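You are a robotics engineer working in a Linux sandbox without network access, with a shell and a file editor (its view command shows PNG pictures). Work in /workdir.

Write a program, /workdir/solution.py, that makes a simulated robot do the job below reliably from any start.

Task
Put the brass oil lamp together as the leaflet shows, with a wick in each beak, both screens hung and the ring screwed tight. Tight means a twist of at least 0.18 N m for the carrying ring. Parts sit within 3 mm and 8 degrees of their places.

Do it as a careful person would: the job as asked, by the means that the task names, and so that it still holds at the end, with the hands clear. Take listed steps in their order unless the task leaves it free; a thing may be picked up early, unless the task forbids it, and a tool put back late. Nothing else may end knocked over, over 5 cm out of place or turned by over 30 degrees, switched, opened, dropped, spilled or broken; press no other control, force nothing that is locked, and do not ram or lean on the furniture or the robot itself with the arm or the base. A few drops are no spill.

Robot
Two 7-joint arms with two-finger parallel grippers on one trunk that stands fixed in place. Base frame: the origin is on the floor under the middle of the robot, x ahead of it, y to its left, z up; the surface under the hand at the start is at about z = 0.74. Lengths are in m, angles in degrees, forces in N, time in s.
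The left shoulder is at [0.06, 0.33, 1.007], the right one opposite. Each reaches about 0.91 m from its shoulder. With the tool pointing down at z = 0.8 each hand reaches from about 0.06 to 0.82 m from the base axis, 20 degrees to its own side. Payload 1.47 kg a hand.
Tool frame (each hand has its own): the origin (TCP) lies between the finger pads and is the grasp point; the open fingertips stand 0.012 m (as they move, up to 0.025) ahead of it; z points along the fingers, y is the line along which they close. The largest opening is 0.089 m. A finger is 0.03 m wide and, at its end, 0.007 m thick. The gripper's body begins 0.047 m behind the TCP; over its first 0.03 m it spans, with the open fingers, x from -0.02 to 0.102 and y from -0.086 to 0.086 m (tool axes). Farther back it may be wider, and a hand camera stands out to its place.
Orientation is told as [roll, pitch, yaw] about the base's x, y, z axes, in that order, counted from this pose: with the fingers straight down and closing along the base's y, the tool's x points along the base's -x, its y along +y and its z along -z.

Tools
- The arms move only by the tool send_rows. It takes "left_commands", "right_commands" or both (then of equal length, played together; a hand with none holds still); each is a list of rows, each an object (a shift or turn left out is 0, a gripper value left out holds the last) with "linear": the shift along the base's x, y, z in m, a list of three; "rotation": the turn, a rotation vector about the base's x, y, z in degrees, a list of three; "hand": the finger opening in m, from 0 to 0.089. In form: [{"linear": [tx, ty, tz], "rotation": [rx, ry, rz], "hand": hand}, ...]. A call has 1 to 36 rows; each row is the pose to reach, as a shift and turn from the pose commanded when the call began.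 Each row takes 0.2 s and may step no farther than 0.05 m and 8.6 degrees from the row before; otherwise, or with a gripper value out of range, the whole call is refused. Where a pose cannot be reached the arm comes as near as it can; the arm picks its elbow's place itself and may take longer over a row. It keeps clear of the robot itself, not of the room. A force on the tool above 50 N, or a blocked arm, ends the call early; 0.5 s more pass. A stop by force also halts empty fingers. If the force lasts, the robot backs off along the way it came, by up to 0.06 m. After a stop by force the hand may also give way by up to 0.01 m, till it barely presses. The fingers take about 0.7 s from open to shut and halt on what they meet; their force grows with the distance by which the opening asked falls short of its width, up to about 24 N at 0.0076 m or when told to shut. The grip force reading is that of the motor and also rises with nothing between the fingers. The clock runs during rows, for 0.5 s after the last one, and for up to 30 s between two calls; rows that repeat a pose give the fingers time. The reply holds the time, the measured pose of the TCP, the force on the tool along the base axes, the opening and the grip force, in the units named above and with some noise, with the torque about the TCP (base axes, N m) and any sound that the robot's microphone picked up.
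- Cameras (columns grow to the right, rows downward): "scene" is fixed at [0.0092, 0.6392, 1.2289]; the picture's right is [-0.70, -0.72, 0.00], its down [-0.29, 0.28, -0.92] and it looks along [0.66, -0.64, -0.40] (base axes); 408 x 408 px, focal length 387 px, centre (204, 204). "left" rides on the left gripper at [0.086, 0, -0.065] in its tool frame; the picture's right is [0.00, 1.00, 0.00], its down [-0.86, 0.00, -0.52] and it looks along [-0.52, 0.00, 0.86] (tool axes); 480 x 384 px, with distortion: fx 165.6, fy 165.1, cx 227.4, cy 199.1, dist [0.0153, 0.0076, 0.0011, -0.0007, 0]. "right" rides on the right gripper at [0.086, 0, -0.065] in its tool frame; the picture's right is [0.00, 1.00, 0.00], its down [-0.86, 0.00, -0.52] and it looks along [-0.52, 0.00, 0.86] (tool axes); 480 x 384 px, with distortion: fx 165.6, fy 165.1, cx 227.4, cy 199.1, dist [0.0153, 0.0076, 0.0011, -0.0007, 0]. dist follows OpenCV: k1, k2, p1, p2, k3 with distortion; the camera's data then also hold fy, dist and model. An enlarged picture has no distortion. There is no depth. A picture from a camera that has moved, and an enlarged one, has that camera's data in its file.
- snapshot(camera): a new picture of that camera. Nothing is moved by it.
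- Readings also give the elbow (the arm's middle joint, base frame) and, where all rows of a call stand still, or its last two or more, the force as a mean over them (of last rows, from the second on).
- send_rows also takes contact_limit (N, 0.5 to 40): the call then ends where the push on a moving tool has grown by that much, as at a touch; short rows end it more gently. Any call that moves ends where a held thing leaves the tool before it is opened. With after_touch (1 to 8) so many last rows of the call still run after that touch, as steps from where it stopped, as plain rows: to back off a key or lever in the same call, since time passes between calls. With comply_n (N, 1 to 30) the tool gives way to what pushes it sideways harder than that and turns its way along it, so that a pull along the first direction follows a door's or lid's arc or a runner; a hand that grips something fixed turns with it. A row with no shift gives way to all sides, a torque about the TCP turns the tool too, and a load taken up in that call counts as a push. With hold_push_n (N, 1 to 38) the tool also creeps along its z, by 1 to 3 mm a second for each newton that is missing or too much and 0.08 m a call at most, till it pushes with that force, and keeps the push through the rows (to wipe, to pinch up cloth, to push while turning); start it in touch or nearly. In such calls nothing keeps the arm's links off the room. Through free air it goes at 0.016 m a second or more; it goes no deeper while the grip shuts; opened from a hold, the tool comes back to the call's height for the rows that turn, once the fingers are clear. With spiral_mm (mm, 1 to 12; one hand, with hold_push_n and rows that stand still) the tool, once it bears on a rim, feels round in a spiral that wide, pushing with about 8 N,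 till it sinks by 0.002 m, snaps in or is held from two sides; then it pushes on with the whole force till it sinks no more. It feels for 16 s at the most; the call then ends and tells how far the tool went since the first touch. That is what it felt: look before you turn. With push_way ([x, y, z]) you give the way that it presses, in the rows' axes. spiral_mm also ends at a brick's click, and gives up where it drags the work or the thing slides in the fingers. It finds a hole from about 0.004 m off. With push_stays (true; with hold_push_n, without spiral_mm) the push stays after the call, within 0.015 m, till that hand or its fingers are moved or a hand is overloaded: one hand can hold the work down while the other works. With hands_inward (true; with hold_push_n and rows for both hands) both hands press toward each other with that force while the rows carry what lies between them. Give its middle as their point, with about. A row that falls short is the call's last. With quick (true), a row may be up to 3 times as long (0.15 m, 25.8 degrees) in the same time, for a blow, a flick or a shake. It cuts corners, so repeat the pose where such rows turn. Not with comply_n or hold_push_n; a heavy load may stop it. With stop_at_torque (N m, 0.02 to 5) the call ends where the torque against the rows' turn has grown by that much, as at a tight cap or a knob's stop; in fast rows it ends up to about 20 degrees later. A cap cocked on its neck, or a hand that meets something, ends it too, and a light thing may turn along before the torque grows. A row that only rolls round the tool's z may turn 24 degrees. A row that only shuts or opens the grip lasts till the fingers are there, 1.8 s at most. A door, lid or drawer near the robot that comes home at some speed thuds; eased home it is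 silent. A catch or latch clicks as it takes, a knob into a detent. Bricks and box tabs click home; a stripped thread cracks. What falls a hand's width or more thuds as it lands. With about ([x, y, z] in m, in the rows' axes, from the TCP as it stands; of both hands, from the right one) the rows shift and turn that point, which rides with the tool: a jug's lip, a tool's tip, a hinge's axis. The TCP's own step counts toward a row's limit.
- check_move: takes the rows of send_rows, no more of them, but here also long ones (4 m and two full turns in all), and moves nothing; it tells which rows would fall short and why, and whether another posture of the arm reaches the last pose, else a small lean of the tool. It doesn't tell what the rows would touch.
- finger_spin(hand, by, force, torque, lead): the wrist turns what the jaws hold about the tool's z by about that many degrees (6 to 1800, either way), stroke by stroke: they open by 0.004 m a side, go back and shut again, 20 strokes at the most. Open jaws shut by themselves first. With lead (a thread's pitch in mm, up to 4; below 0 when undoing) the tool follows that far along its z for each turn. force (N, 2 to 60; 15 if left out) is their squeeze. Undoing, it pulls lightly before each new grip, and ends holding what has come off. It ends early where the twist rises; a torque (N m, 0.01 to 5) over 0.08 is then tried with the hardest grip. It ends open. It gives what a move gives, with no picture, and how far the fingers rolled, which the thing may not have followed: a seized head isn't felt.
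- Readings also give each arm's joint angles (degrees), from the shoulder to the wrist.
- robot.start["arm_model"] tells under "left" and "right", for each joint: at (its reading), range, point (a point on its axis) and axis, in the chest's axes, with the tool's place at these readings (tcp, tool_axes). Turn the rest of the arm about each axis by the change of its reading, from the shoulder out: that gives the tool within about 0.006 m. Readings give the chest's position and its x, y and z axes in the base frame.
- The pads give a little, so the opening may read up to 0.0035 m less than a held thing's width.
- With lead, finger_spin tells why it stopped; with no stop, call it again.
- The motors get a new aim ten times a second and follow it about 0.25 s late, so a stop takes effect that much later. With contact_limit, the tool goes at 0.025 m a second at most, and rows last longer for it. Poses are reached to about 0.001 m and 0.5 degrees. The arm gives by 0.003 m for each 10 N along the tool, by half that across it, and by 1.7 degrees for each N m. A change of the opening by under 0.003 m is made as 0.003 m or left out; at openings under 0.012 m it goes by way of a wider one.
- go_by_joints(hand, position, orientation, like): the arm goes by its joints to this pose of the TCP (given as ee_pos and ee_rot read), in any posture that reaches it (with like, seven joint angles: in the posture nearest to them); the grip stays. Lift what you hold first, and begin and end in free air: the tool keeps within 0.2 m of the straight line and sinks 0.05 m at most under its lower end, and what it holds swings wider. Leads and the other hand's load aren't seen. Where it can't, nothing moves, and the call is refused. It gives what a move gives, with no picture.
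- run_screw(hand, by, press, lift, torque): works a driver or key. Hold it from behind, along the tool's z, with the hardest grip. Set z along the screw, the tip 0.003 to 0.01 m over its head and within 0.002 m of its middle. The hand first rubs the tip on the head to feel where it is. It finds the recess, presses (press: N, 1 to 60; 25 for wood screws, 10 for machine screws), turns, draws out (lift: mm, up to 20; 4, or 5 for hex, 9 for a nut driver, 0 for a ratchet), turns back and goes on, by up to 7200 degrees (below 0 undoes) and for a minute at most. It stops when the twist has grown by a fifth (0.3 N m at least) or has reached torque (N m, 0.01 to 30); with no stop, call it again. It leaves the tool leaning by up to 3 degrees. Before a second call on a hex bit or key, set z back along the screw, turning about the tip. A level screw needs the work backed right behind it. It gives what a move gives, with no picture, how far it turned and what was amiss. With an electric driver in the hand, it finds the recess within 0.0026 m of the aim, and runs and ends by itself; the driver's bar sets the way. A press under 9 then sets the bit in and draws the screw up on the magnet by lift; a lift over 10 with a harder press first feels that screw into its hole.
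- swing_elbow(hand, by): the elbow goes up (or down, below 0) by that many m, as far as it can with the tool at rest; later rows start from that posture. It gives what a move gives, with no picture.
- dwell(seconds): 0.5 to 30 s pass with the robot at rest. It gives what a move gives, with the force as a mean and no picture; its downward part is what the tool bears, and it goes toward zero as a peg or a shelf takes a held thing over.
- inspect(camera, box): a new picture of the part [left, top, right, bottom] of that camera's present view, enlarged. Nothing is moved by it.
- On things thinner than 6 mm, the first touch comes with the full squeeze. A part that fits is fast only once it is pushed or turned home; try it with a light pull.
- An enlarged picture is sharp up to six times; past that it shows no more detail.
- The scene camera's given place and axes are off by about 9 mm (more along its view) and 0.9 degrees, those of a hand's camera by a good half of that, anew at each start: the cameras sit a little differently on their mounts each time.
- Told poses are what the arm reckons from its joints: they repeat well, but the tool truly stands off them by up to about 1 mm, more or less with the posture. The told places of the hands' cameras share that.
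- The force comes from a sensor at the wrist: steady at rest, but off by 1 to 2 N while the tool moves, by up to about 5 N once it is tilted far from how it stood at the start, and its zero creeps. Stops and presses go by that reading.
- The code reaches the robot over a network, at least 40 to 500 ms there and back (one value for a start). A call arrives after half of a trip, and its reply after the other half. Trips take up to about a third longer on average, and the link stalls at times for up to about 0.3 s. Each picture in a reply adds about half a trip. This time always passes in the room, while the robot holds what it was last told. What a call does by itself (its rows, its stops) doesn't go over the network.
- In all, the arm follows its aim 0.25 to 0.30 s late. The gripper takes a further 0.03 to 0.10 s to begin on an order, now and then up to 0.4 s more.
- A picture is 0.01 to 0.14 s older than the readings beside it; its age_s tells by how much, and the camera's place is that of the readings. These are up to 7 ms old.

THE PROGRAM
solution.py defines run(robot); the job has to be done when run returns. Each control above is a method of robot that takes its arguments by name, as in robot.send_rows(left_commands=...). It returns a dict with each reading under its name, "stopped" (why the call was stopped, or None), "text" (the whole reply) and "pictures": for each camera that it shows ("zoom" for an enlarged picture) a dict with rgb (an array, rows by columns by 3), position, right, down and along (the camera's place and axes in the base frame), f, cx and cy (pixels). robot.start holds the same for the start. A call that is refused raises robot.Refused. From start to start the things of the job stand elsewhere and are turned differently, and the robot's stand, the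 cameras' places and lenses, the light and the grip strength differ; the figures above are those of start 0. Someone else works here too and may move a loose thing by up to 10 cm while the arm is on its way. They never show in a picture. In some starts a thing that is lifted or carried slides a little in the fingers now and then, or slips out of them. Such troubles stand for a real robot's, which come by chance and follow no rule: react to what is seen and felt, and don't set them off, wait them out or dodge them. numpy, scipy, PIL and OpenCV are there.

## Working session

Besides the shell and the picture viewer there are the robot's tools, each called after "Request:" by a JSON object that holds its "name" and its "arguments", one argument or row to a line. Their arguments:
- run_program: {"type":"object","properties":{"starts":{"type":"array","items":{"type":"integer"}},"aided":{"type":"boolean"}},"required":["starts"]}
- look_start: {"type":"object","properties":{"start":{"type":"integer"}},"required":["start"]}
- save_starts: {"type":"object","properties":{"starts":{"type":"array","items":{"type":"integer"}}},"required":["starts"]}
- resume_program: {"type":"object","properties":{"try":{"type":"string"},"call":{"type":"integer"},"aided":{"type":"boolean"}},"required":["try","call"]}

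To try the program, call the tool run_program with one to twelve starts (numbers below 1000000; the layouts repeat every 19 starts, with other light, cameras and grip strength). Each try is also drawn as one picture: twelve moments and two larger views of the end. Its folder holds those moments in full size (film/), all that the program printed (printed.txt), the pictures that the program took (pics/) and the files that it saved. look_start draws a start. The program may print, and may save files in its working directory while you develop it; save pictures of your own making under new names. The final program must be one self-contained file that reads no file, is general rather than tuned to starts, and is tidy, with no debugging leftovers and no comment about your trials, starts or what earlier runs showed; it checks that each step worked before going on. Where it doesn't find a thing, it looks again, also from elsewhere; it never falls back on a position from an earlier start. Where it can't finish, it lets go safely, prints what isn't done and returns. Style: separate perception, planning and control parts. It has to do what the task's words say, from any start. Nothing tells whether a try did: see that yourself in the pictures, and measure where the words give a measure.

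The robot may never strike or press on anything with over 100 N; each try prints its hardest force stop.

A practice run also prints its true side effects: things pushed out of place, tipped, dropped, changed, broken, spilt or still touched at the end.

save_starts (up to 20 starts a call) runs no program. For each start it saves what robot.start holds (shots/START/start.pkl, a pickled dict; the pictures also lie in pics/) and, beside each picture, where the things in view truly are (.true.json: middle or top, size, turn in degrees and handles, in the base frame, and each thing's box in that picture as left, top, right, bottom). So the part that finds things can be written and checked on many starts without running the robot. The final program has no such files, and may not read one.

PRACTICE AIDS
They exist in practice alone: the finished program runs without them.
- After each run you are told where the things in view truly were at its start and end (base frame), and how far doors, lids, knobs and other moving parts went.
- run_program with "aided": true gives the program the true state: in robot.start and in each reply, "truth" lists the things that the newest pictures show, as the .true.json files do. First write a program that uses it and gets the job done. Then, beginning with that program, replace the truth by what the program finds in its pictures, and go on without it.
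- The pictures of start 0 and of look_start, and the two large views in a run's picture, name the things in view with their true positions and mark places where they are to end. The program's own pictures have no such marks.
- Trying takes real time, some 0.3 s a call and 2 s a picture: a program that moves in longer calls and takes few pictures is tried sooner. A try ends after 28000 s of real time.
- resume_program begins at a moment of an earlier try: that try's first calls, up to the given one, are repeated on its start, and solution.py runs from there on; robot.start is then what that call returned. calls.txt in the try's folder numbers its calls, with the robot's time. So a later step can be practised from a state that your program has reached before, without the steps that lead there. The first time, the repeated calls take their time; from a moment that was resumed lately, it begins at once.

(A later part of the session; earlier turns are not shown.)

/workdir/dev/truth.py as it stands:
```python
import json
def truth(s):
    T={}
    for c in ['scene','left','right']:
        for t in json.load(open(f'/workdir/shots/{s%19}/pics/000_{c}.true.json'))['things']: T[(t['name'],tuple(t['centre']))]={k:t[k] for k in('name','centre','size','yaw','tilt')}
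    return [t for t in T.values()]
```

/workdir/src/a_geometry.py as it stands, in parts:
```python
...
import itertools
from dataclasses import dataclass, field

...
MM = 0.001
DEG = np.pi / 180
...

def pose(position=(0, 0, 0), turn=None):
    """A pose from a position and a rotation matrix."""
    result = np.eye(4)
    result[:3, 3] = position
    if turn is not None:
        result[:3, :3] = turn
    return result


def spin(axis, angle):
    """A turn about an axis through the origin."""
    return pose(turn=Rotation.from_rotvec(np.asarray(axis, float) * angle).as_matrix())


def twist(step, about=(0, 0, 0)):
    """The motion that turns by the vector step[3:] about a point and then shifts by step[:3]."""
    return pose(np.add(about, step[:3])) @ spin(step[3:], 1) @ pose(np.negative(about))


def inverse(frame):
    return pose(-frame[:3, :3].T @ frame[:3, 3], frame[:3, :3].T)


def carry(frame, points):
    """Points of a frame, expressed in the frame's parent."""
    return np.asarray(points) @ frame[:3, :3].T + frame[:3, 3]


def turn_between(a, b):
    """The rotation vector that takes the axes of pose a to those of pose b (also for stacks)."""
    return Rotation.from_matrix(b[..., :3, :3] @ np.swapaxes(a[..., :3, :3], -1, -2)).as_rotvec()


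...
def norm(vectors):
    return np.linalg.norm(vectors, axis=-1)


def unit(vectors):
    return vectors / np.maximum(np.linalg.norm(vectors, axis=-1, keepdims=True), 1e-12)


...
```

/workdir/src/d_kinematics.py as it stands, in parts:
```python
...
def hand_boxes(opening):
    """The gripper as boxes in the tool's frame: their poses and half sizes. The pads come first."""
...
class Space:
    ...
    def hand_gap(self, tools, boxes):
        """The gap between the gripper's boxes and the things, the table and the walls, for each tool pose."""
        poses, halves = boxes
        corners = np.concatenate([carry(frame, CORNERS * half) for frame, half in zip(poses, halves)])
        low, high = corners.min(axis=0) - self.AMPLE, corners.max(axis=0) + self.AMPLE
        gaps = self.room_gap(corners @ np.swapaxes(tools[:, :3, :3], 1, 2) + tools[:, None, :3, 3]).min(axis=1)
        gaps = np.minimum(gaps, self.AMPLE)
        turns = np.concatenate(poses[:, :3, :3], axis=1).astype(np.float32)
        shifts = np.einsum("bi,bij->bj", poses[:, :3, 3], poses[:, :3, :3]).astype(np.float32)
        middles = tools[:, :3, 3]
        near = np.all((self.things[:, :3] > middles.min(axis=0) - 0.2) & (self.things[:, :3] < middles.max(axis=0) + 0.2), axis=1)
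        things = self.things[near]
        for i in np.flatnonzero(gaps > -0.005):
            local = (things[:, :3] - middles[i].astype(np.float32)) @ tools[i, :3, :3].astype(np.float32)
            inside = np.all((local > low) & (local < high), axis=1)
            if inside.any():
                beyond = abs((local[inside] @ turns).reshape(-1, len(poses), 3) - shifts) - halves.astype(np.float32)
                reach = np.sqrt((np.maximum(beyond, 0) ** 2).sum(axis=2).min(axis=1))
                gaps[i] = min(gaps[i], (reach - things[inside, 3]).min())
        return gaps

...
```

View /workdir/v/a.png

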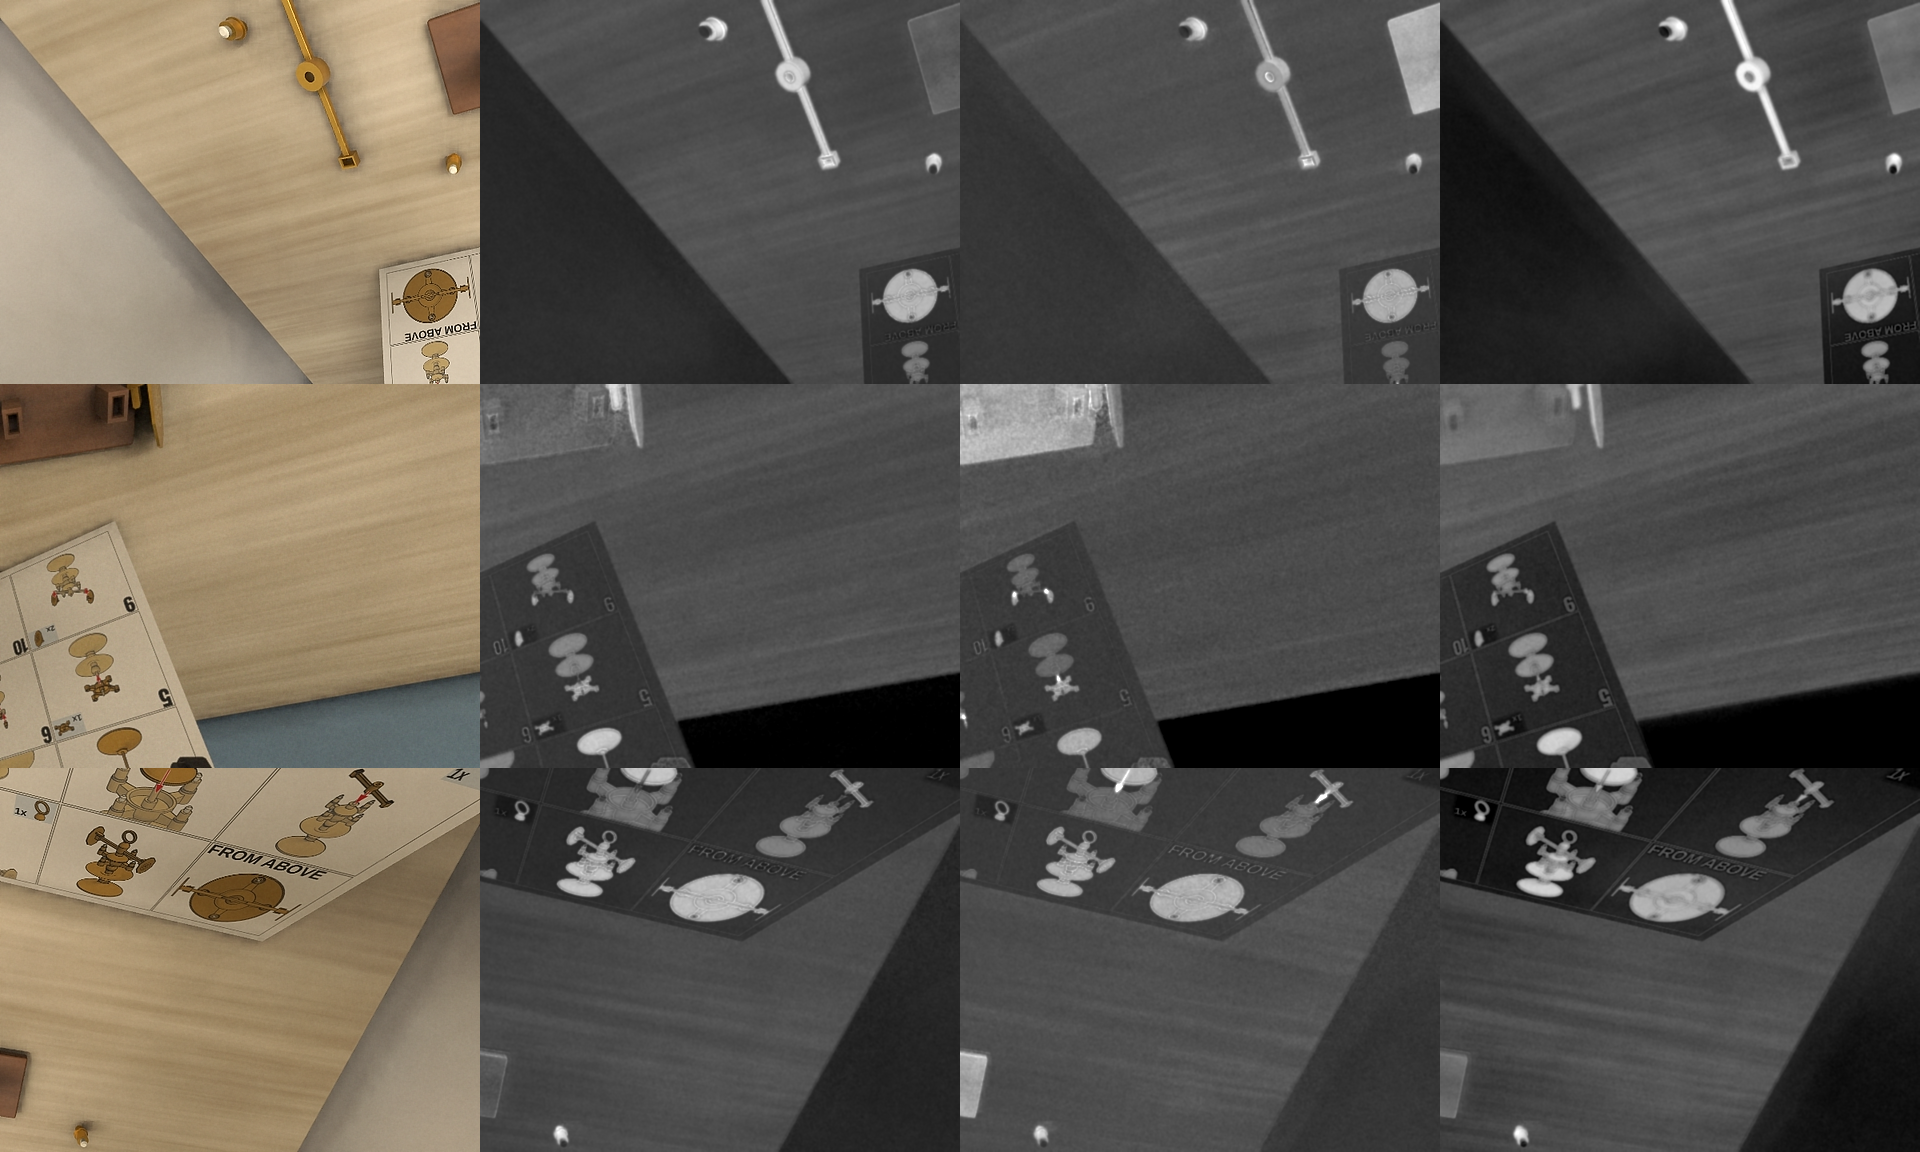

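```bash
cd /workdir; cat > src/b_shapes.py <<'E'

# ======================================================================================
# The things on the table, as unions of convex pieces (sizes in mm)
# ======================================================================================

BRASS, WOOD, PAPER, COTTON, BOARD = "brass", "wood", "paper", "cotton", "board"
CORNERS = np.array(list(itertools.product((-1, 1), repeat=3)))


def circle(radius, sides):
    angles = np.arange(sides) * 2 * np.pi / sides
    return radius * np.c_[np.cos(angles), np.sin(angles)]


def lathe(*profile, sides=24, at=(0, 0, 0)):
    """A convex turned piece, from the (radius, height) points of its profile."""
    return MM * (np.vstack([np.c_[circle(r, sides), np.full(sides, z)] for r, z in profile]) + at)


def block(xs, ys, zs):
    return MM * np.array(list(itertools.product(xs, ys, zs)), float)


def around(pieces, count):
    """The pieces, repeated evenly about the z axis."""
    return [carry(spin(Z, 2 * np.pi * i / count), piece) for i in range(count) for piece in pieces]


def hoop(height, section, sides=18):
    """An upright ring of straight pieces, from the (radius, y) points of its section."""
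    ends = [[(r * c, y, height + r * s) for r, y in section] for c, s in circle(1, sides)]
    return [MM * np.array(ends[i - 1] + ends[i]) for i in range(sides)]


class Shape:
    """Convex pieces of one colour, and pieces of other colours that only hide them or stand in the way."""

    def __init__(self, colour, pieces, others=(), marks=(), grain=2.5 * MM):
        self.colour, self.pieces, self.others, self.marks, self.grain = colour, list(pieces), list(others), marks, grain
        self.vertices = np.vstack(self.pieces + self.others)
        self.ends = np.cumsum([0] + [len(piece) for piece in self.pieces + self.others])
        self.middle = (self.vertices.min(axis=0) + self.vertices.max(axis=0)) / 2
        self.radius = norm(self.vertices - self.middle).max()

    @cached_property
    def cloud(self):
        """Small spheres (x, y, z, radius) spread over the surface."""
        points = []
        for piece in self.pieces + self.others:
            for a, b, c in piece[ConvexHull(piece, qhull_options="QJ").simplices]:
                count = int(max(norm(a - b), norm(b - c), norm(c - a)) / self.grain * 1.3) + 1
                i, j = np.triu_indices(count + 1)
                points.append(a + np.outer(i, b - c) / count + np.outer(j, c - a) / count)
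        points = np.vstack(points)
        keep = np.unique(np.round(points / self.grain), axis=0, return_index=True)[1]
        return np.c_[points[keep], np.full(len(keep), self.grain / 4)]

    @cached_property
    def boxes(self):
        """The pieces' bounding boxes: their poses and half sizes."""
        spans = np.array([(piece.min(axis=0), piece.max(axis=0)) for piece in self.pieces])
        return np.array([pose(span.mean(axis=0)) for span in spans]), (spans[:, 1] - spans[:, 0]) / 2


def joined(members):
    """One shape from (shape, pose) pairs."""
    return Shape(BRASS, [carry(at, piece) for shape, at in members for piece in shape.pieces],
                 [carry(at, piece) for shape, at in members for piece in shape.others])

E
sed -i 's/^from dataclasses import dataclass, field/from dataclasses import dataclass, field, replace\nfrom functools import cached_property/' src/a_geometry.py
sed -i '/^CORNERS = /d' src/d_kinematics.py
cat > dev/models.txt <<'E'
FOOT = Shape(BRASS, [
    lathe((p(62), 0), (p(62), p(4)), (p(36), p(14)), sides=48), lathe((p(36), 14), (p(20), p(22))), lathe((p(20), 22), (p(11), p(30))),
    lathe((p(11), 30), (p(9.5), 34)), lathe((p(9.5), 34), (p(13), p(40)))]
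    + [lathe((p(3.5,'rod'), z), (p(3.5,'rod'), z + 31), sides=16) for z in range(40, 195, 31)]
    + [lathe((p(3,'th'), 195), (p(3,'th'), p(207.5)), (p(1.5), p(209)), sides=16)])
BALUSTER = Shape(BRASS, [
    lathe((p(12.5), 0), (p(12.5), p(2)), (p(9.5,'b1'), p(6,'b2'))), lathe((p(9.5,'b1'), p(6,'b2')), (p(15.5), p(11)), (p(17), p(15)), (p(15.5), p(19)), (p(8,'b3'), p(30,'b4'))),
    lathe((p(8,'b3'), p(30,'b4')), (p(9,'b5'), 34)), lathe((p(9,'b5'), 34), (p(12.5), p(38)))])
DISH = Shape(BRASS, [
    lathe((20, 0), (p(40), 3), (p(60), p(9)), sides=48), lathe((p(9,'d1'), 4), (p(9,'d1'), 18)), lathe((p(9,'d1'), p(18)), (p(11), p(20)))])
BEAD = Shape(BRASS, [lathe((p(9.5), 0), (p(12.3), 4), (p(13.4), 8), (p(13.4), 12), (p(12.3), 16), (p(9.5), p(20)))])
FONT = Shape(BRASS, [
    lathe((p(13), 0), (p(13), 6)), lathe((p(13), p(4)), (p(20), 10), (p(24), 16), (p(26), 22), (p(26), p(30)), sides=32)]
    + around([np.vstack([block([24], (-p(8,'f1'), p(8,'f1')), (p(13), p(26))), block([44], (-p(4,'f2'), p(4,'f2')), (p(15), p(26)))]),
              lathe((p(8,'f3'), p(14)), (p(8,'f3'), p(30)), at=(p(50), 0, 0))], 4))
WICK = Shape(BRASS, [
    lathe((p(4,'w1'), 0), (p(4,'w1'), 10), sides=16), lathe((p(7.5,'w2'), p(10)), (p(7.5,'w2'), p(12)), sides=16), lathe((p(6,'w3'), 12), (p(6,'w3'), p(26)), sides=16)],
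    [lathe((3.5, 26), (3.5, 32), (2, 34), sides=12)])
COVER = Shape(BRASS, [
    lathe((p(27), 0), (p(27), p(3)), (p(22), 8), (p(16), 12), (p(9), 15), sides=32), lathe((p(9,'c1'), 14), (p(9,'c1'), 23)), lathe((p(9,'c1'), p(23)), (p(10.5), p(26)))])
ARM = Shape(BRASS, [lathe((p(10.5,'a1'), 0), (p(10.5,'a1'), p(22)))] + around([
    block((9, 70), (-p(2.5,'a2'), p(2.5,'a2')), (p(6), p(15))), block((p(69.5), p(79.5)), (-p(7,'a3'), p(7,'a3')), (p(3), p(18)))], 2))
RING = Shape(BRASS, [lathe((p(12), 0), (p(12), p(6)), (p(6), p(18)))] + hoop(
    p(37.5), [(p(22), 0), (p(20,'r1'), p(3.5,'r2')), (p(16,'r3'), p(3.5,'r2')), (p(14), 0), (p(16,'r3'), -p(3.5,'r2')), (p(20,'r1'), -p(3.5,'r2'))]))
SCREEN = Shape(BRASS, [
    MM * np.array([(x, y * p(25,'s1'), z * p(34,'s2')) for z, y in circle(1, 10) for x in (p(-2,'s3'), 0)]),
    block((p(-19), -2), (-p(4.5,'s4'), p(4.5,'s4')), (p(8), p(14))), block((p(-18), p(-13)), (-p(4,'s5'), p(4,'s5')), (p(-5), 8))])
STAND = Shape(WOOD, [block((-95, 95), (-25, 25), (0, p(14)))] + [lathe((p(10,'t1'), 12), (p(10,'t1'), p(26,'t2')), sides=12, at=(x, 0, 0)) for x in (-67.5, -22.5, 22.5, 67.5)], grain=4 * MM)
REST = Shape(WOOD, [block((-70, 70), (-35, 35), (0, p(12)))] + around([block((p(28), p(42)), (-p(8,'u1'), p(8,'u1')), (12, p(64)))], 2), grain=3 * MM)
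LEAFLET = Shape(PAPER, [carry(pose((0, 0, p(2) * MM)) @ spin(X, -p(27,'l1') * DEG), block((x, x + 70), (0, 3), (z, z + 74))) for x in range(-210, 210, 70) for z in range(0, 290, 74)], grain=12 * MM)
E
cat > src/c_vision.py <<'E'

# ======================================================================================
# Perception: pictures, outlines and pose fitting
# ======================================================================================

FREE = np.array([1, 1, 1, 3, 3, 3.0])
UPRIGHT = np.array([1, 1, 0.05 * MM, 0.03 * DEG, 0.03 * DEG, 3])
MOUNT_PLAY = np.array([6 * MM] * 3 + [0.8 * DEG] * 3)


@dataclass(eq=False)
class Thing:
    """A shape at a pose. `give` says how far a fit may take it from `anchor`: three shifts, three turns."""
    name: str
    shape: Shape
    frame: np.ndarray
    give: np.ndarray = field(default_factory=FREE.copy)
    anchor: np.ndarray = None
    support: float = 0.0
    seen: int = 0

    @property
    def middle(self):
        return carry(self.frame, self.shape.middle)

    @property
    def cloud(self):
        return np.c_[carry(self.frame, self.shape.cloud[:, :3]), self.shape.cloud[:, 3]]


class Camera:
    """A hand's camera: where the robot says it rides, what fits add to that, and the table's colour in it."""

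    def __init__(self, picture, tool):
        self.told = inverse(tool) @ picture_pose(picture)
        self.lens = picture["f"], picture["cx"], picture["cy"]
        self.size = picture["rgb"].shape[1::-1]
        self.correction = np.eye(4)
        self.table_colour = np.ones(3)

    @property
    def mount(self):
        return self.told @ self.correction


def picture_pose(picture):
    axes = np.array([picture["right"], picture["down"], picture["along"]], float).T
    return pose(picture["position"], Rotation.from_matrix(axes).as_matrix())


def ramp(values, low, high):
    return np.clip((values - low) / (high - low), 0, 1)


class View:
    """An enlarged picture from a hand's camera. `load` is a shape that rides with the hand, and its grip."""

    def __init__(self, picture, camera, opening):
        self.rgb, self.camera, self.opening = picture["rgb"], camera, opening
        self.told = picture_pose(picture)
        self.f, self.centre = picture["f"], np.array([picture["cx"], picture["cy"]]) - 0.5
        self.size = np.array(self.rgb.shape[1::-1])
        self.load = None

    @property
    def frame(self):
        return self.told @ self.camera.correction

    @property
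    def tool(self):
        return self.told @ inverse(self.camera.told)

    def project(self, points):
        """Pixels and depths of points."""
        local = carry(inverse(self.frame), points)
        return self.f * local[..., :2] / np.maximum(local[..., 2:], 1e-3) + self.centre, local[..., 2]

    def holds(self, pixels, margin=0):
        return np.all((pixels >= margin) & (pixels <= self.size - 1 - margin), axis=-1)

    @cached_property
    def colours(self):
        """For each material: how much each pixel looks like it (0 to 1), and a channel that steps at its edges."""
        rgb = cv2.GaussianBlur(self.rgb.astype(np.float32), (0, 0), 0.7)
        red, green, blue = cv2.split(rgb / self.camera.table_colour.astype(np.float32))
        yellow, ruddy = (green - blue) / (green + 0.12), (red - green) / (green + 0.12)
        glint = ramp(rgb[..., 0], 240, 252) * ramp(rgb[..., 1], 215, 245) * ramp(yellow, -0.1, -0.03)
        wood = ramp(ruddy - 0.55 * yellow, 0.05, 0.13) * ramp(yellow, -0.08, -0.02)
        brass = np.maximum(ramp(yellow, 0.14, 0.34) * (1 - wood), glint)
        paper = ramp(-yellow, 0.03, 0.09) * ramp(green, 0.25, 0.4)
        board = ramp(-abs(yellow - 0.02), -0.11, -0.06) * ramp(-abs(ruddy), -0.08, -0.04) * ramp(green, 0.3, 0.45)
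        return {BRASS: (brass, np.maximum(green - blue + 0.35 * (green - red), 0.45 * glint)), WOOD: (wood, wood),
                PAPER: (paper, paper), BOARD: (board, board), COTTON: (None, green)}

    def hulls(self, shape, frame):
        """The pixels of a shape's vertices, and for each piece in view the vertices on its outline."""
        pixels, depths = self.project(carry(frame, shape.vertices))
        low, high = np.minimum.reduceat(pixels, shape.ends[:-1]), np.maximum.reduceat(pixels, shape.ends[:-1])
        shown = np.all((high > 0) & (low < self.size), axis=1) & (np.minimum.reduceat(depths, shape.ends[:-1]) > 0.02)
        flat = pixels.astype(np.float32)
        return pixels, {i: shape.ends[i] + cv2.convexHull(flat[shape.ends[i]:shape.ends[i + 1]], returnPoints=False)[:, 0]
                        for i in np.flatnonzero(shown)}

    def may_show(self, thing):
        pixel, depth = self.project(thing.middle)
        reach = thing.shape.radius
        return depth > -reach and (depth < 2 * reach or self.holds(pixel, -2 * self.f * reach / depth))

    def cover(self, things):
        """The mask of the pixels that the things cover."""
        mask = np.zeros(self.size[::-1], np.uint8)
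        for thing in things:
            if self.may_show(thing):
                paint(mask, *self.hulls(thing.shape, thing.frame))
        return mask

    def hidden(self, points, things=()):
        """Which points the hand or one of the wooden things hides."""
        poses, halves = hand_boxes(self.opening)
        sets = [(self.tool @ poses[:-2], halves[:-2] + MM)]
        sets += [(thing.frame @ thing.shape.boxes[0], thing.shape.boxes[1] - MM) for thing in things]
        poses, halves = (np.concatenate(column) for column in zip(*sets))
        eye = self.frame[:3, 3]
        origins = np.einsum("bi,bij->bj", eye - poses[:, :3, 3], poses[:, :3, :3])
        rates = 1 / (np.einsum("ni,bij->nbj", points - eye, poses[:, :3, :3]) + 1e-12)
        near, far = (-halves - origins) * rates, (halves - origins) * rates
        enter, leave = np.minimum(near, far).max(axis=2), np.maximum(near, far).min(axis=2)
        return np.any((enter < leave) & (enter < 1) & (enter > 0), axis=1)


def paint(mask, pixels, hulls):
    for hull in hulls.values():
        cv2.fillConvexPoly(mask, np.round(np.clip(pixels[hull], -2e4, 2e4) * 8).astype(np.int32), 1, shift=3)


def lookup(image, pixels, interpolation=cv2.INTER_LINEAR):
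    pixels = np.asarray(pixels, np.float32)
    grid = pixels.reshape(len(pixels), -1, 2)
    return cv2.remap(image, grid, None, interpolation, borderMode=cv2.BORDER_REPLICATE).reshape(pixels.shape[:-1])


@dataclass
class Edges:
    """Points of an outline: where they are, their pixels and outward directions, and what the picture says."""
    points: np.ndarray
    pixels: np.ndarray
    normals: np.ndarray
    between: np.ndarray
    offsets: np.ndarray = None
    weights: np.ndarray = None


def trace(thing, view, clutter, wooden, spacing=4.0):
    """The points of a thing's outline that should show against another colour, or None."""
    if not view.may_show(thing):
        return None
    pixels, hulls = view.hulls(thing.shape, thing.frame)
    own = [hull for i, hull in hulls.items() if i < len(thing.shape.pieces)]
    if not own:
        return None
    a, b = np.concatenate(own), np.concatenate([np.roll(hull, -1) for hull in own])
    lengths = norm(pixels[b] - pixels[a])
    run = np.cumsum(lengths)
    stations = np.arange(spacing / 2, run[-1], spacing)
    k = np.searchsorted(run, stations)
    a, b, share = a[k], b[k], (1 - (run[k] - stations) / lengths[k])[:, None]
    vertices = carry(thing.frame, thing.shape.vertices)
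    points = vertices[a] * (1 - share) + vertices[b] * share
    spots, normals = view.project(points)[0], unit(pixels[b] - pixels[a])[:, ::-1] * (1, -1)
    keep = np.flatnonzero(view.holds(spots, 5))
    if len(keep) == 0:
        return None
    mask = clutter.copy()
    paint(mask, pixels, hulls)
    probes = spots[keep, None] + normals[keep, None] * np.array([2.0, 4.0])[:, None]
    keep = keep[~lookup(mask, probes, cv2.INTER_NEAREST).any(axis=1)]
    if len(keep):
        keep = keep[~view.hidden(points[keep], wooden)]
    if len(keep) < 4:
        return None
    return Edges(points[keep], spots[keep], normals[keep], np.c_[a, b, share][keep])


def seek(edges, view, colour, reach):
    """Finds, along each outline point's normal, where the colour ends. `reach` is in pixels."""
    likeness, channel = view.colours[colour]
    steps = np.arange(-np.ceil(reach) - 3, np.ceil(reach) + 4)
    across = edges.normals[:, ::-1] * (1, -1)
    line = edges.pixels[:, None] + edges.normals[:, None] * steps[:, None]
    likeness = sum(lookup(likeness, line + side * across[:, None]) for side in (-0.7, 0.7)) / 2
    channel = sum(lookup(channel, line + side * across[:, None]) for side in (-0.7, 0.7)) / 2
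    contrast = (likeness[:, 1:-5] + likeness[:, 2:-4] - likeness[:, 4:-2] - likeness[:, 5:-1]) / 2
    best = np.argmax(contrast * (1 - 0.5 * (steps[3:-3] / (reach + 1)) ** 2), axis=1)
    rows = np.arange(len(best))
    window = best[:, None] + np.arange(6)
    slopes = np.maximum(-np.diff(channel, axis=1), 0)[rows[:, None], window] ** 2 + 1e-9
    edges.offsets = (slopes * (steps[window] + 0.5)).sum(axis=1) / slopes.sum(axis=1)
    edges.weights = ramp(contrast[rows, best], 0.15, 0.5)
    return edges


def leverage(edges, view):
    """Pixels along the normal that each outline point moves for each metre along x, y and z."""
    frame = view.frame
    local = carry(inverse(frame), edges.points)
    rates = np.c_[edges.normals, -np.sum(edges.normals * local[:, :2], axis=1) / local[:, 2]]
    return (view.f * rates / local[:, 2:]) @ frame[:3, :3].T


def surroundings(thing, view, scene):
    """The mask of what is not to be mistaken for the thing in a view, and the wooden things that may hide it."""
    others = [other for other in scene if other is not thing and other.shape.colour != PAPER]
    near = [other for other in others if other.shape.colour == BRASS or thing.shape.colour != BRASS]
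    mask = view.cover(near + view_load(view))
    return cv2.dilate(mask, np.ones((3, 3))), [other for other in others if other.shape.colour == WOOD]


def view_load(view):
    return [Thing("load", view.load[0], view.tool @ view.load[1])] if view.load else []


def fit(things, views, scene, reaches=(6, 4, 2, 1.5, 1), cameras=()):
    """Moves the things (and the given cameras) until their outlines meet the edges in the views.

    `reaches` are the search widths in mm, one for each round. Afterwards each thing's `support` is
    the share of its outline that lies on an edge, and `seen` the number of points that count.
    """
    size = 6 * (len(things) + len(cameras))
    pairs = [(i, view, surroundings(thing, view, scene)) for i, thing in enumerate(things)
             for view in views if view.may_show(thing)]
    for thing in things:
        thing.anchor = thing.frame if thing.anchor is None else thing.anchor
    for reach in (*reaches, None):
        blocks, hits = [], np.zeros((len(things), 2))
        for i, view, around_it in pairs:
            edges = trace(things[i], view, *around_it)
            if edges is None:
                continue
            per_mm = view.f * MM / np.median(view.project(edges.points)[1])
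            width = max((reach or 1) * per_mm, 2.5)
            seek(edges, view, things[i].shape.colour, width)
            hits[i] += np.sum(edges.weights * (abs(edges.offsets) < max(1.5, 0.7 * per_mm))), len(edges.weights)
            rates = leverage(edges, view)
            columns, rows = list(range(6 * i, 6 * i + 6)), [rates, np.cross(edges.points - things[i].middle, rates)]
            if view.camera in cameras:
                first = 6 * (len(things) + cameras.index(view.camera))
                turn, eye = view.frame[:3, :3], view.frame[:3, 3]
                columns += range(first, first + 6)
                rows += [-rates @ turn, -np.cross(edges.points - eye, rates) @ turn]
            blocks.append((columns, np.hstack(rows), edges, width, max(0.8, 0.25 * per_mm)))
        if reach is None:
            break
        pulls = [np.r_[carry(t.anchor, t.shape.middle) - t.middle, turn_between(t.frame, t.anchor)] for t in things]
        pulls += [-np.r_[c.correction[:3, 3], turn_between(np.eye(4), c.correction)] for c in cameras]
        stiffness = np.concatenate([t.give for t in things] + [MOUNT_PLAY] * len(cameras)) ** -2.0
        damping = np.tile([1 / (5 * MM)] * 3 + [1 / (6 * DEG)] * 3, size // 6) ** 2
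        step = np.zeros(size)
        for narrowing in (0.7, 0.45, 0.3):
            normal, right = np.diag(stiffness + damping), stiffness * np.concatenate(pulls)
            for columns, rows, edges, width, noise in blocks:
                misses = (edges.offsets - rows @ step[columns]) / max(narrowing * width, noise)
                weighted = rows * (edges.weights / (1 + misses ** 2) ** 2 / (2 * noise) ** 2)[:, None]
                normal[np.ix_(columns, columns)] += weighted.T @ rows
                right[columns] += weighted.T @ edges.offsets
            step = np.linalg.solve(normal, right)
        step = step.reshape(-1, 6)
        for thing, move in zip(things, step):
            thing.frame = twist(move, thing.middle) @ thing.frame
        for camera, move in zip(cameras, step[len(things):]):
            camera.correction = camera.correction @ twist(move)
    for thing, (good, count) in zip(things, hits):
        thing.support, thing.seen = good / max(count, 1), int(count)

E
cat > dev/lib.py <<'E'
import pickle,re,time,sys,glob,os
os.chdir('/workdir')
for f in ['a_geometry','b_shapes','c_vision','d_kinematics']: exec(open(f'src/{f}.py').read())
np.set_printoptions(precision=2,suppress=True,linewidth=200)
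NOM=np.eye(4); NOM[:3,3]=(.0862,0,-.0642); NOM[:3,:3]=Rotation.from_matrix(np.array([[0,1,0],[-.856,0,-.517],[-.517,0,.856]]).T).as_matrix()
def load(run):
    L=pickle.load(open(f'runs/{run}/log.pkl','rb')); s=int(run.split('start')[1])
    st=pickle.load(open(f'shots/{s%19}/start.pkl','rb')); cams={}
    for h in('left','right'):
        E=[e for e in L if e['hand']==h]
        if not E: continue
        cams[h]=Camera(E[0]['pic'],E[0]['tool'])
        px=np.vstack([e['pic']['rgb'][::8,::8].reshape(-1,3) for e in E]).astype(float)+1
        r=px[:,1]/px[:,2]; px=px[(r>1.12)&(r<1.5)&(px[:,1]>70)&(px[:,0]/px[:,1]<1.3)]
        cams[h].table_colour=np.median(px/px[:,1:2],axis=0)*np.median(px[:,1])
    V=[]
    for e in L:
        v=View(e['pic'],cams[e['hand']],e['gap']); v.name=e['name']; v.e=e; V.append(v)
    return V,cams
def overlay(v,things,scene=None,reach=3,flip=True,scale=1):
    im=cv2.resize(v.rgb,None,fx=scale,fy=scale,interpolation=cv2.INTER_CUBIC)
    for t in things:
        e=trace(t,v,*surroundings(t,v,scene or things),spacing=3)
        if e is None: continue
        seek(e,v,t.shape.colour,reach)
        for p,o,w in zip(e.pixels,e.offsets,e.weights):
            q=np.round((p+.5)*scale-.5).astype(int); im[q[1]:q[1]+scale,q[0]:q[0]+scale]=(0,255,0) if w>.5 and abs(o)<1.5 else (255,0,255)
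    return im[::-1,::-1] if flip else im
def sheet(ims,cols,out='v/a.png'):
    ims=list(ims); ims+=[ims[0]*0]*(-len(ims)%cols)
    cv2.imwrite(out,np.vstack([np.hstack(ims[i:i+cols]) for i in range(0,len(ims),cols)])[...,::-1])
E
cat > dev/t1.py <<'E'
exec(open('/workdir/dev/lib.py').read())
def p(v,n=None): return v
exec(open('dev/models.txt').read())
exec(open('dev/truth.py').read())
NAMES={'lamp foot':FOOT,'lamp baluster':BALUSTER,'drip dish':DISH,'brass bead':BEAD,'oil font':FONT,'wick holder':WICK,'domed cover':COVER,'screen arm':ARM,'wick stand':STAND,'screen rest':REST}
for run in ['010_start0','010_start4','010_start5','010_start6']:
    V,cams=load(run); V=V[2:]
    print([ (inverse(v.e['tool'])@v.told)[:3,3]*1000 for v in V[::4]])
    T=[t for t in truth(int(run.split('start')[1])) if t['name'] in NAMES and not t['tilt']]
    th=[Thing(t['name'],NAMES[t['name']],pose((*t['centre'][:2],.74))@spin(Z,t['yaw']*DEG),UPRIGHT) for t in T]
    t0=time.time(); fit(th,V,th,(12,9,6,4,2,1.5,1,1),list(cams.values())); print(time.time()-t0)
    for h,c in cams.items(): print(h,c.correction[:3,3]*1000,np.degrees(turn_between(np.eye(4),c.correction)))
    print([(a.name.split()[1],np.round((a.frame[:2,3]-t['centre'][:2])*1000,1).tolist(),round(a.support,2)) for a,t in zip(th,T)])
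    if run=='010_start0': sheet([overlay(V[i],th) for i in(0,2,5,9,13,15)],3)
E
python3 dev/t1.py
```

```text
[array([ 86.49,   0.83, -64.32]), array([ 85.77,  -0.44, -64.15]), array([ 85.91,   0.06, -64.51]), array([ 86.73,   0.01, -64.68])]
1.021357536315918
left [1.83 0.2  6.45] [ 0.13 -0.32 -0.23]
right [-2.17 -2.61 -3.69] [ 0.34 -0.47 -0.49]
[('foot', [-0.4, 0.7], np.float64(0.98)), ('baluster', [-1.0, 0.3], np.float64(1.0)), ('dish', [0.1, 0.7], np.float64(0.99)), ('bead', [-0.9, 0.9], np.float64(0.83)), ('font', [-0.3, 0.3], np.float64(0.93)), ('holder', [-0.3, -1.0], np.float64(0.83)), ('holder', [-0.1, 0.4], np.float64(0.83)), ('holder', [-0.3, -0.4], np.float64(0.81)), ('cover', [0.0, 0.2], np.float64(0.99)), ('arm', [0.3, 0.7], np.float64(0.95)), ('stand', [-1.4, -1.0], np.float64(0.55)), ('rest', [-0.1, -1.1], np.float64(0.69))]
[array([ 86.93,   1.2 , -63.37]), array([ 85.83,  -0.56, -63.68]), array([ 86.73,   0.  , -63.96]), array([ 87.64,  -0.08, -63.92])]
0.8099932670593262
left [ 8.87 -1.12 10.39] [-0.19 -0.04 -0.33]
right [3.69 6.42 4.56] [-0.38  0.39 -0.23]
[('foot', [0.0, 1.1], np.float64(0.95)), ('baluster', [-0.5, 0.4], np.float64(0.88)), ('dish', [0.2, 0.9], np.float64(0.91)), ('bead', [-0.7, 1.5], np.float64(0.77)), ('font', [-0.5, 0.9], np.float64(0.88)), ('holder', [-0.1, 0.5], np.float64(0.8)), ('holder', [0.0, 0.3], np.float64(0.72)), ('holder', [0.4, 0.2], np.float64(0.73)), ('cover', [-0.5, 1.2], np.float64(0.99)), ('arm', [1.3, 1.6], np.float64(0.78)), ('rest', [1.3, 0.7], np.float64(0.61)), ('stand', [1.9, -1.3], np.float64(0.41))]
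[array([ 86.9 ,   1.05, -64.17]), array([ 85.65,  -0.26, -63.8 ]), array([ 85.38,  -0.79, -64.9 ]), array([ 86.79,   0.5 , -64.3 ])]
0.9255127906799316
left [-4.52  0.88 -4.35] [-0.03 -0.01 -0.45]
right [3.59 5.45 0.12] [0.34 0.25 0.07]
[('foot', [0.9, 1.5], np.float64(0.88)), ('baluster', [1.0, 1.1], np.float64(0.7)), ('dish', [0.8, 1.8], np.float64(0.94)), ('bead', [0.4, 1.3], np.float64(0.86)), ('font', [1.2, 3.1], np.float64(0.83)), ('holder', [1.6, -1.0], np.float64(0.67)), ('holder', [0.2, 1.0], np.float64(0.81)), ('holder', [0.7, 0.2], np.float64(0.79)), ('cover', [0.1, 0.7], np.float64(1.0)), ('arm', [0.4, -0.5], np.float64(0.93)), ('rest', [1.0, -0.6], np.float64(0.69)), ('stand', [0.6, -0.1], np.float64(0.57))]
[array([ 87.21,   0.  , -64.32]), array([ 85.44,   0.07, -64.4 ]), array([ 85.94,   0.33, -63.8 ]), array([ 87.02,  -0.37, -64.46])]
1.1139488220214844
left [ 1.92  3.78 -6.19] [ 0.27 -0.24 -0.52]
right [ 3.97 -2.1   3.31] [-0.12  0.19 -0.08]
[('foot', [-0.7, -0.1], np.float64(0.94)), ('baluster', [-1.1, 0.0], np.float64(0.87)), ('dish', [-0.5, 0.3], np.float64(1.0)), ('bead', [-1.1, -0.3], np.float64(0.97)), ('font', [-2.2, 0.6], np.float64(0.86)), ('holder', [0.8, -0.1], np.float64(0.87)), ('holder', [0.7, -0.3], np.float64(0.85)), ('holder', [0.6, -0.3], np.float64(0.86)), ('holder', [-0.2, 0.1], np.float64(0.78)), ('cover', [-1.8, 1.0], np.float64(0.91)), ('arm', [-0.3, -0.3], np.float64(0.72)), ('stand', [-0.8, -1.4], np.float64(0.44)), ('rest', [-0.2, 0.2], np.float64(0.63))]
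```

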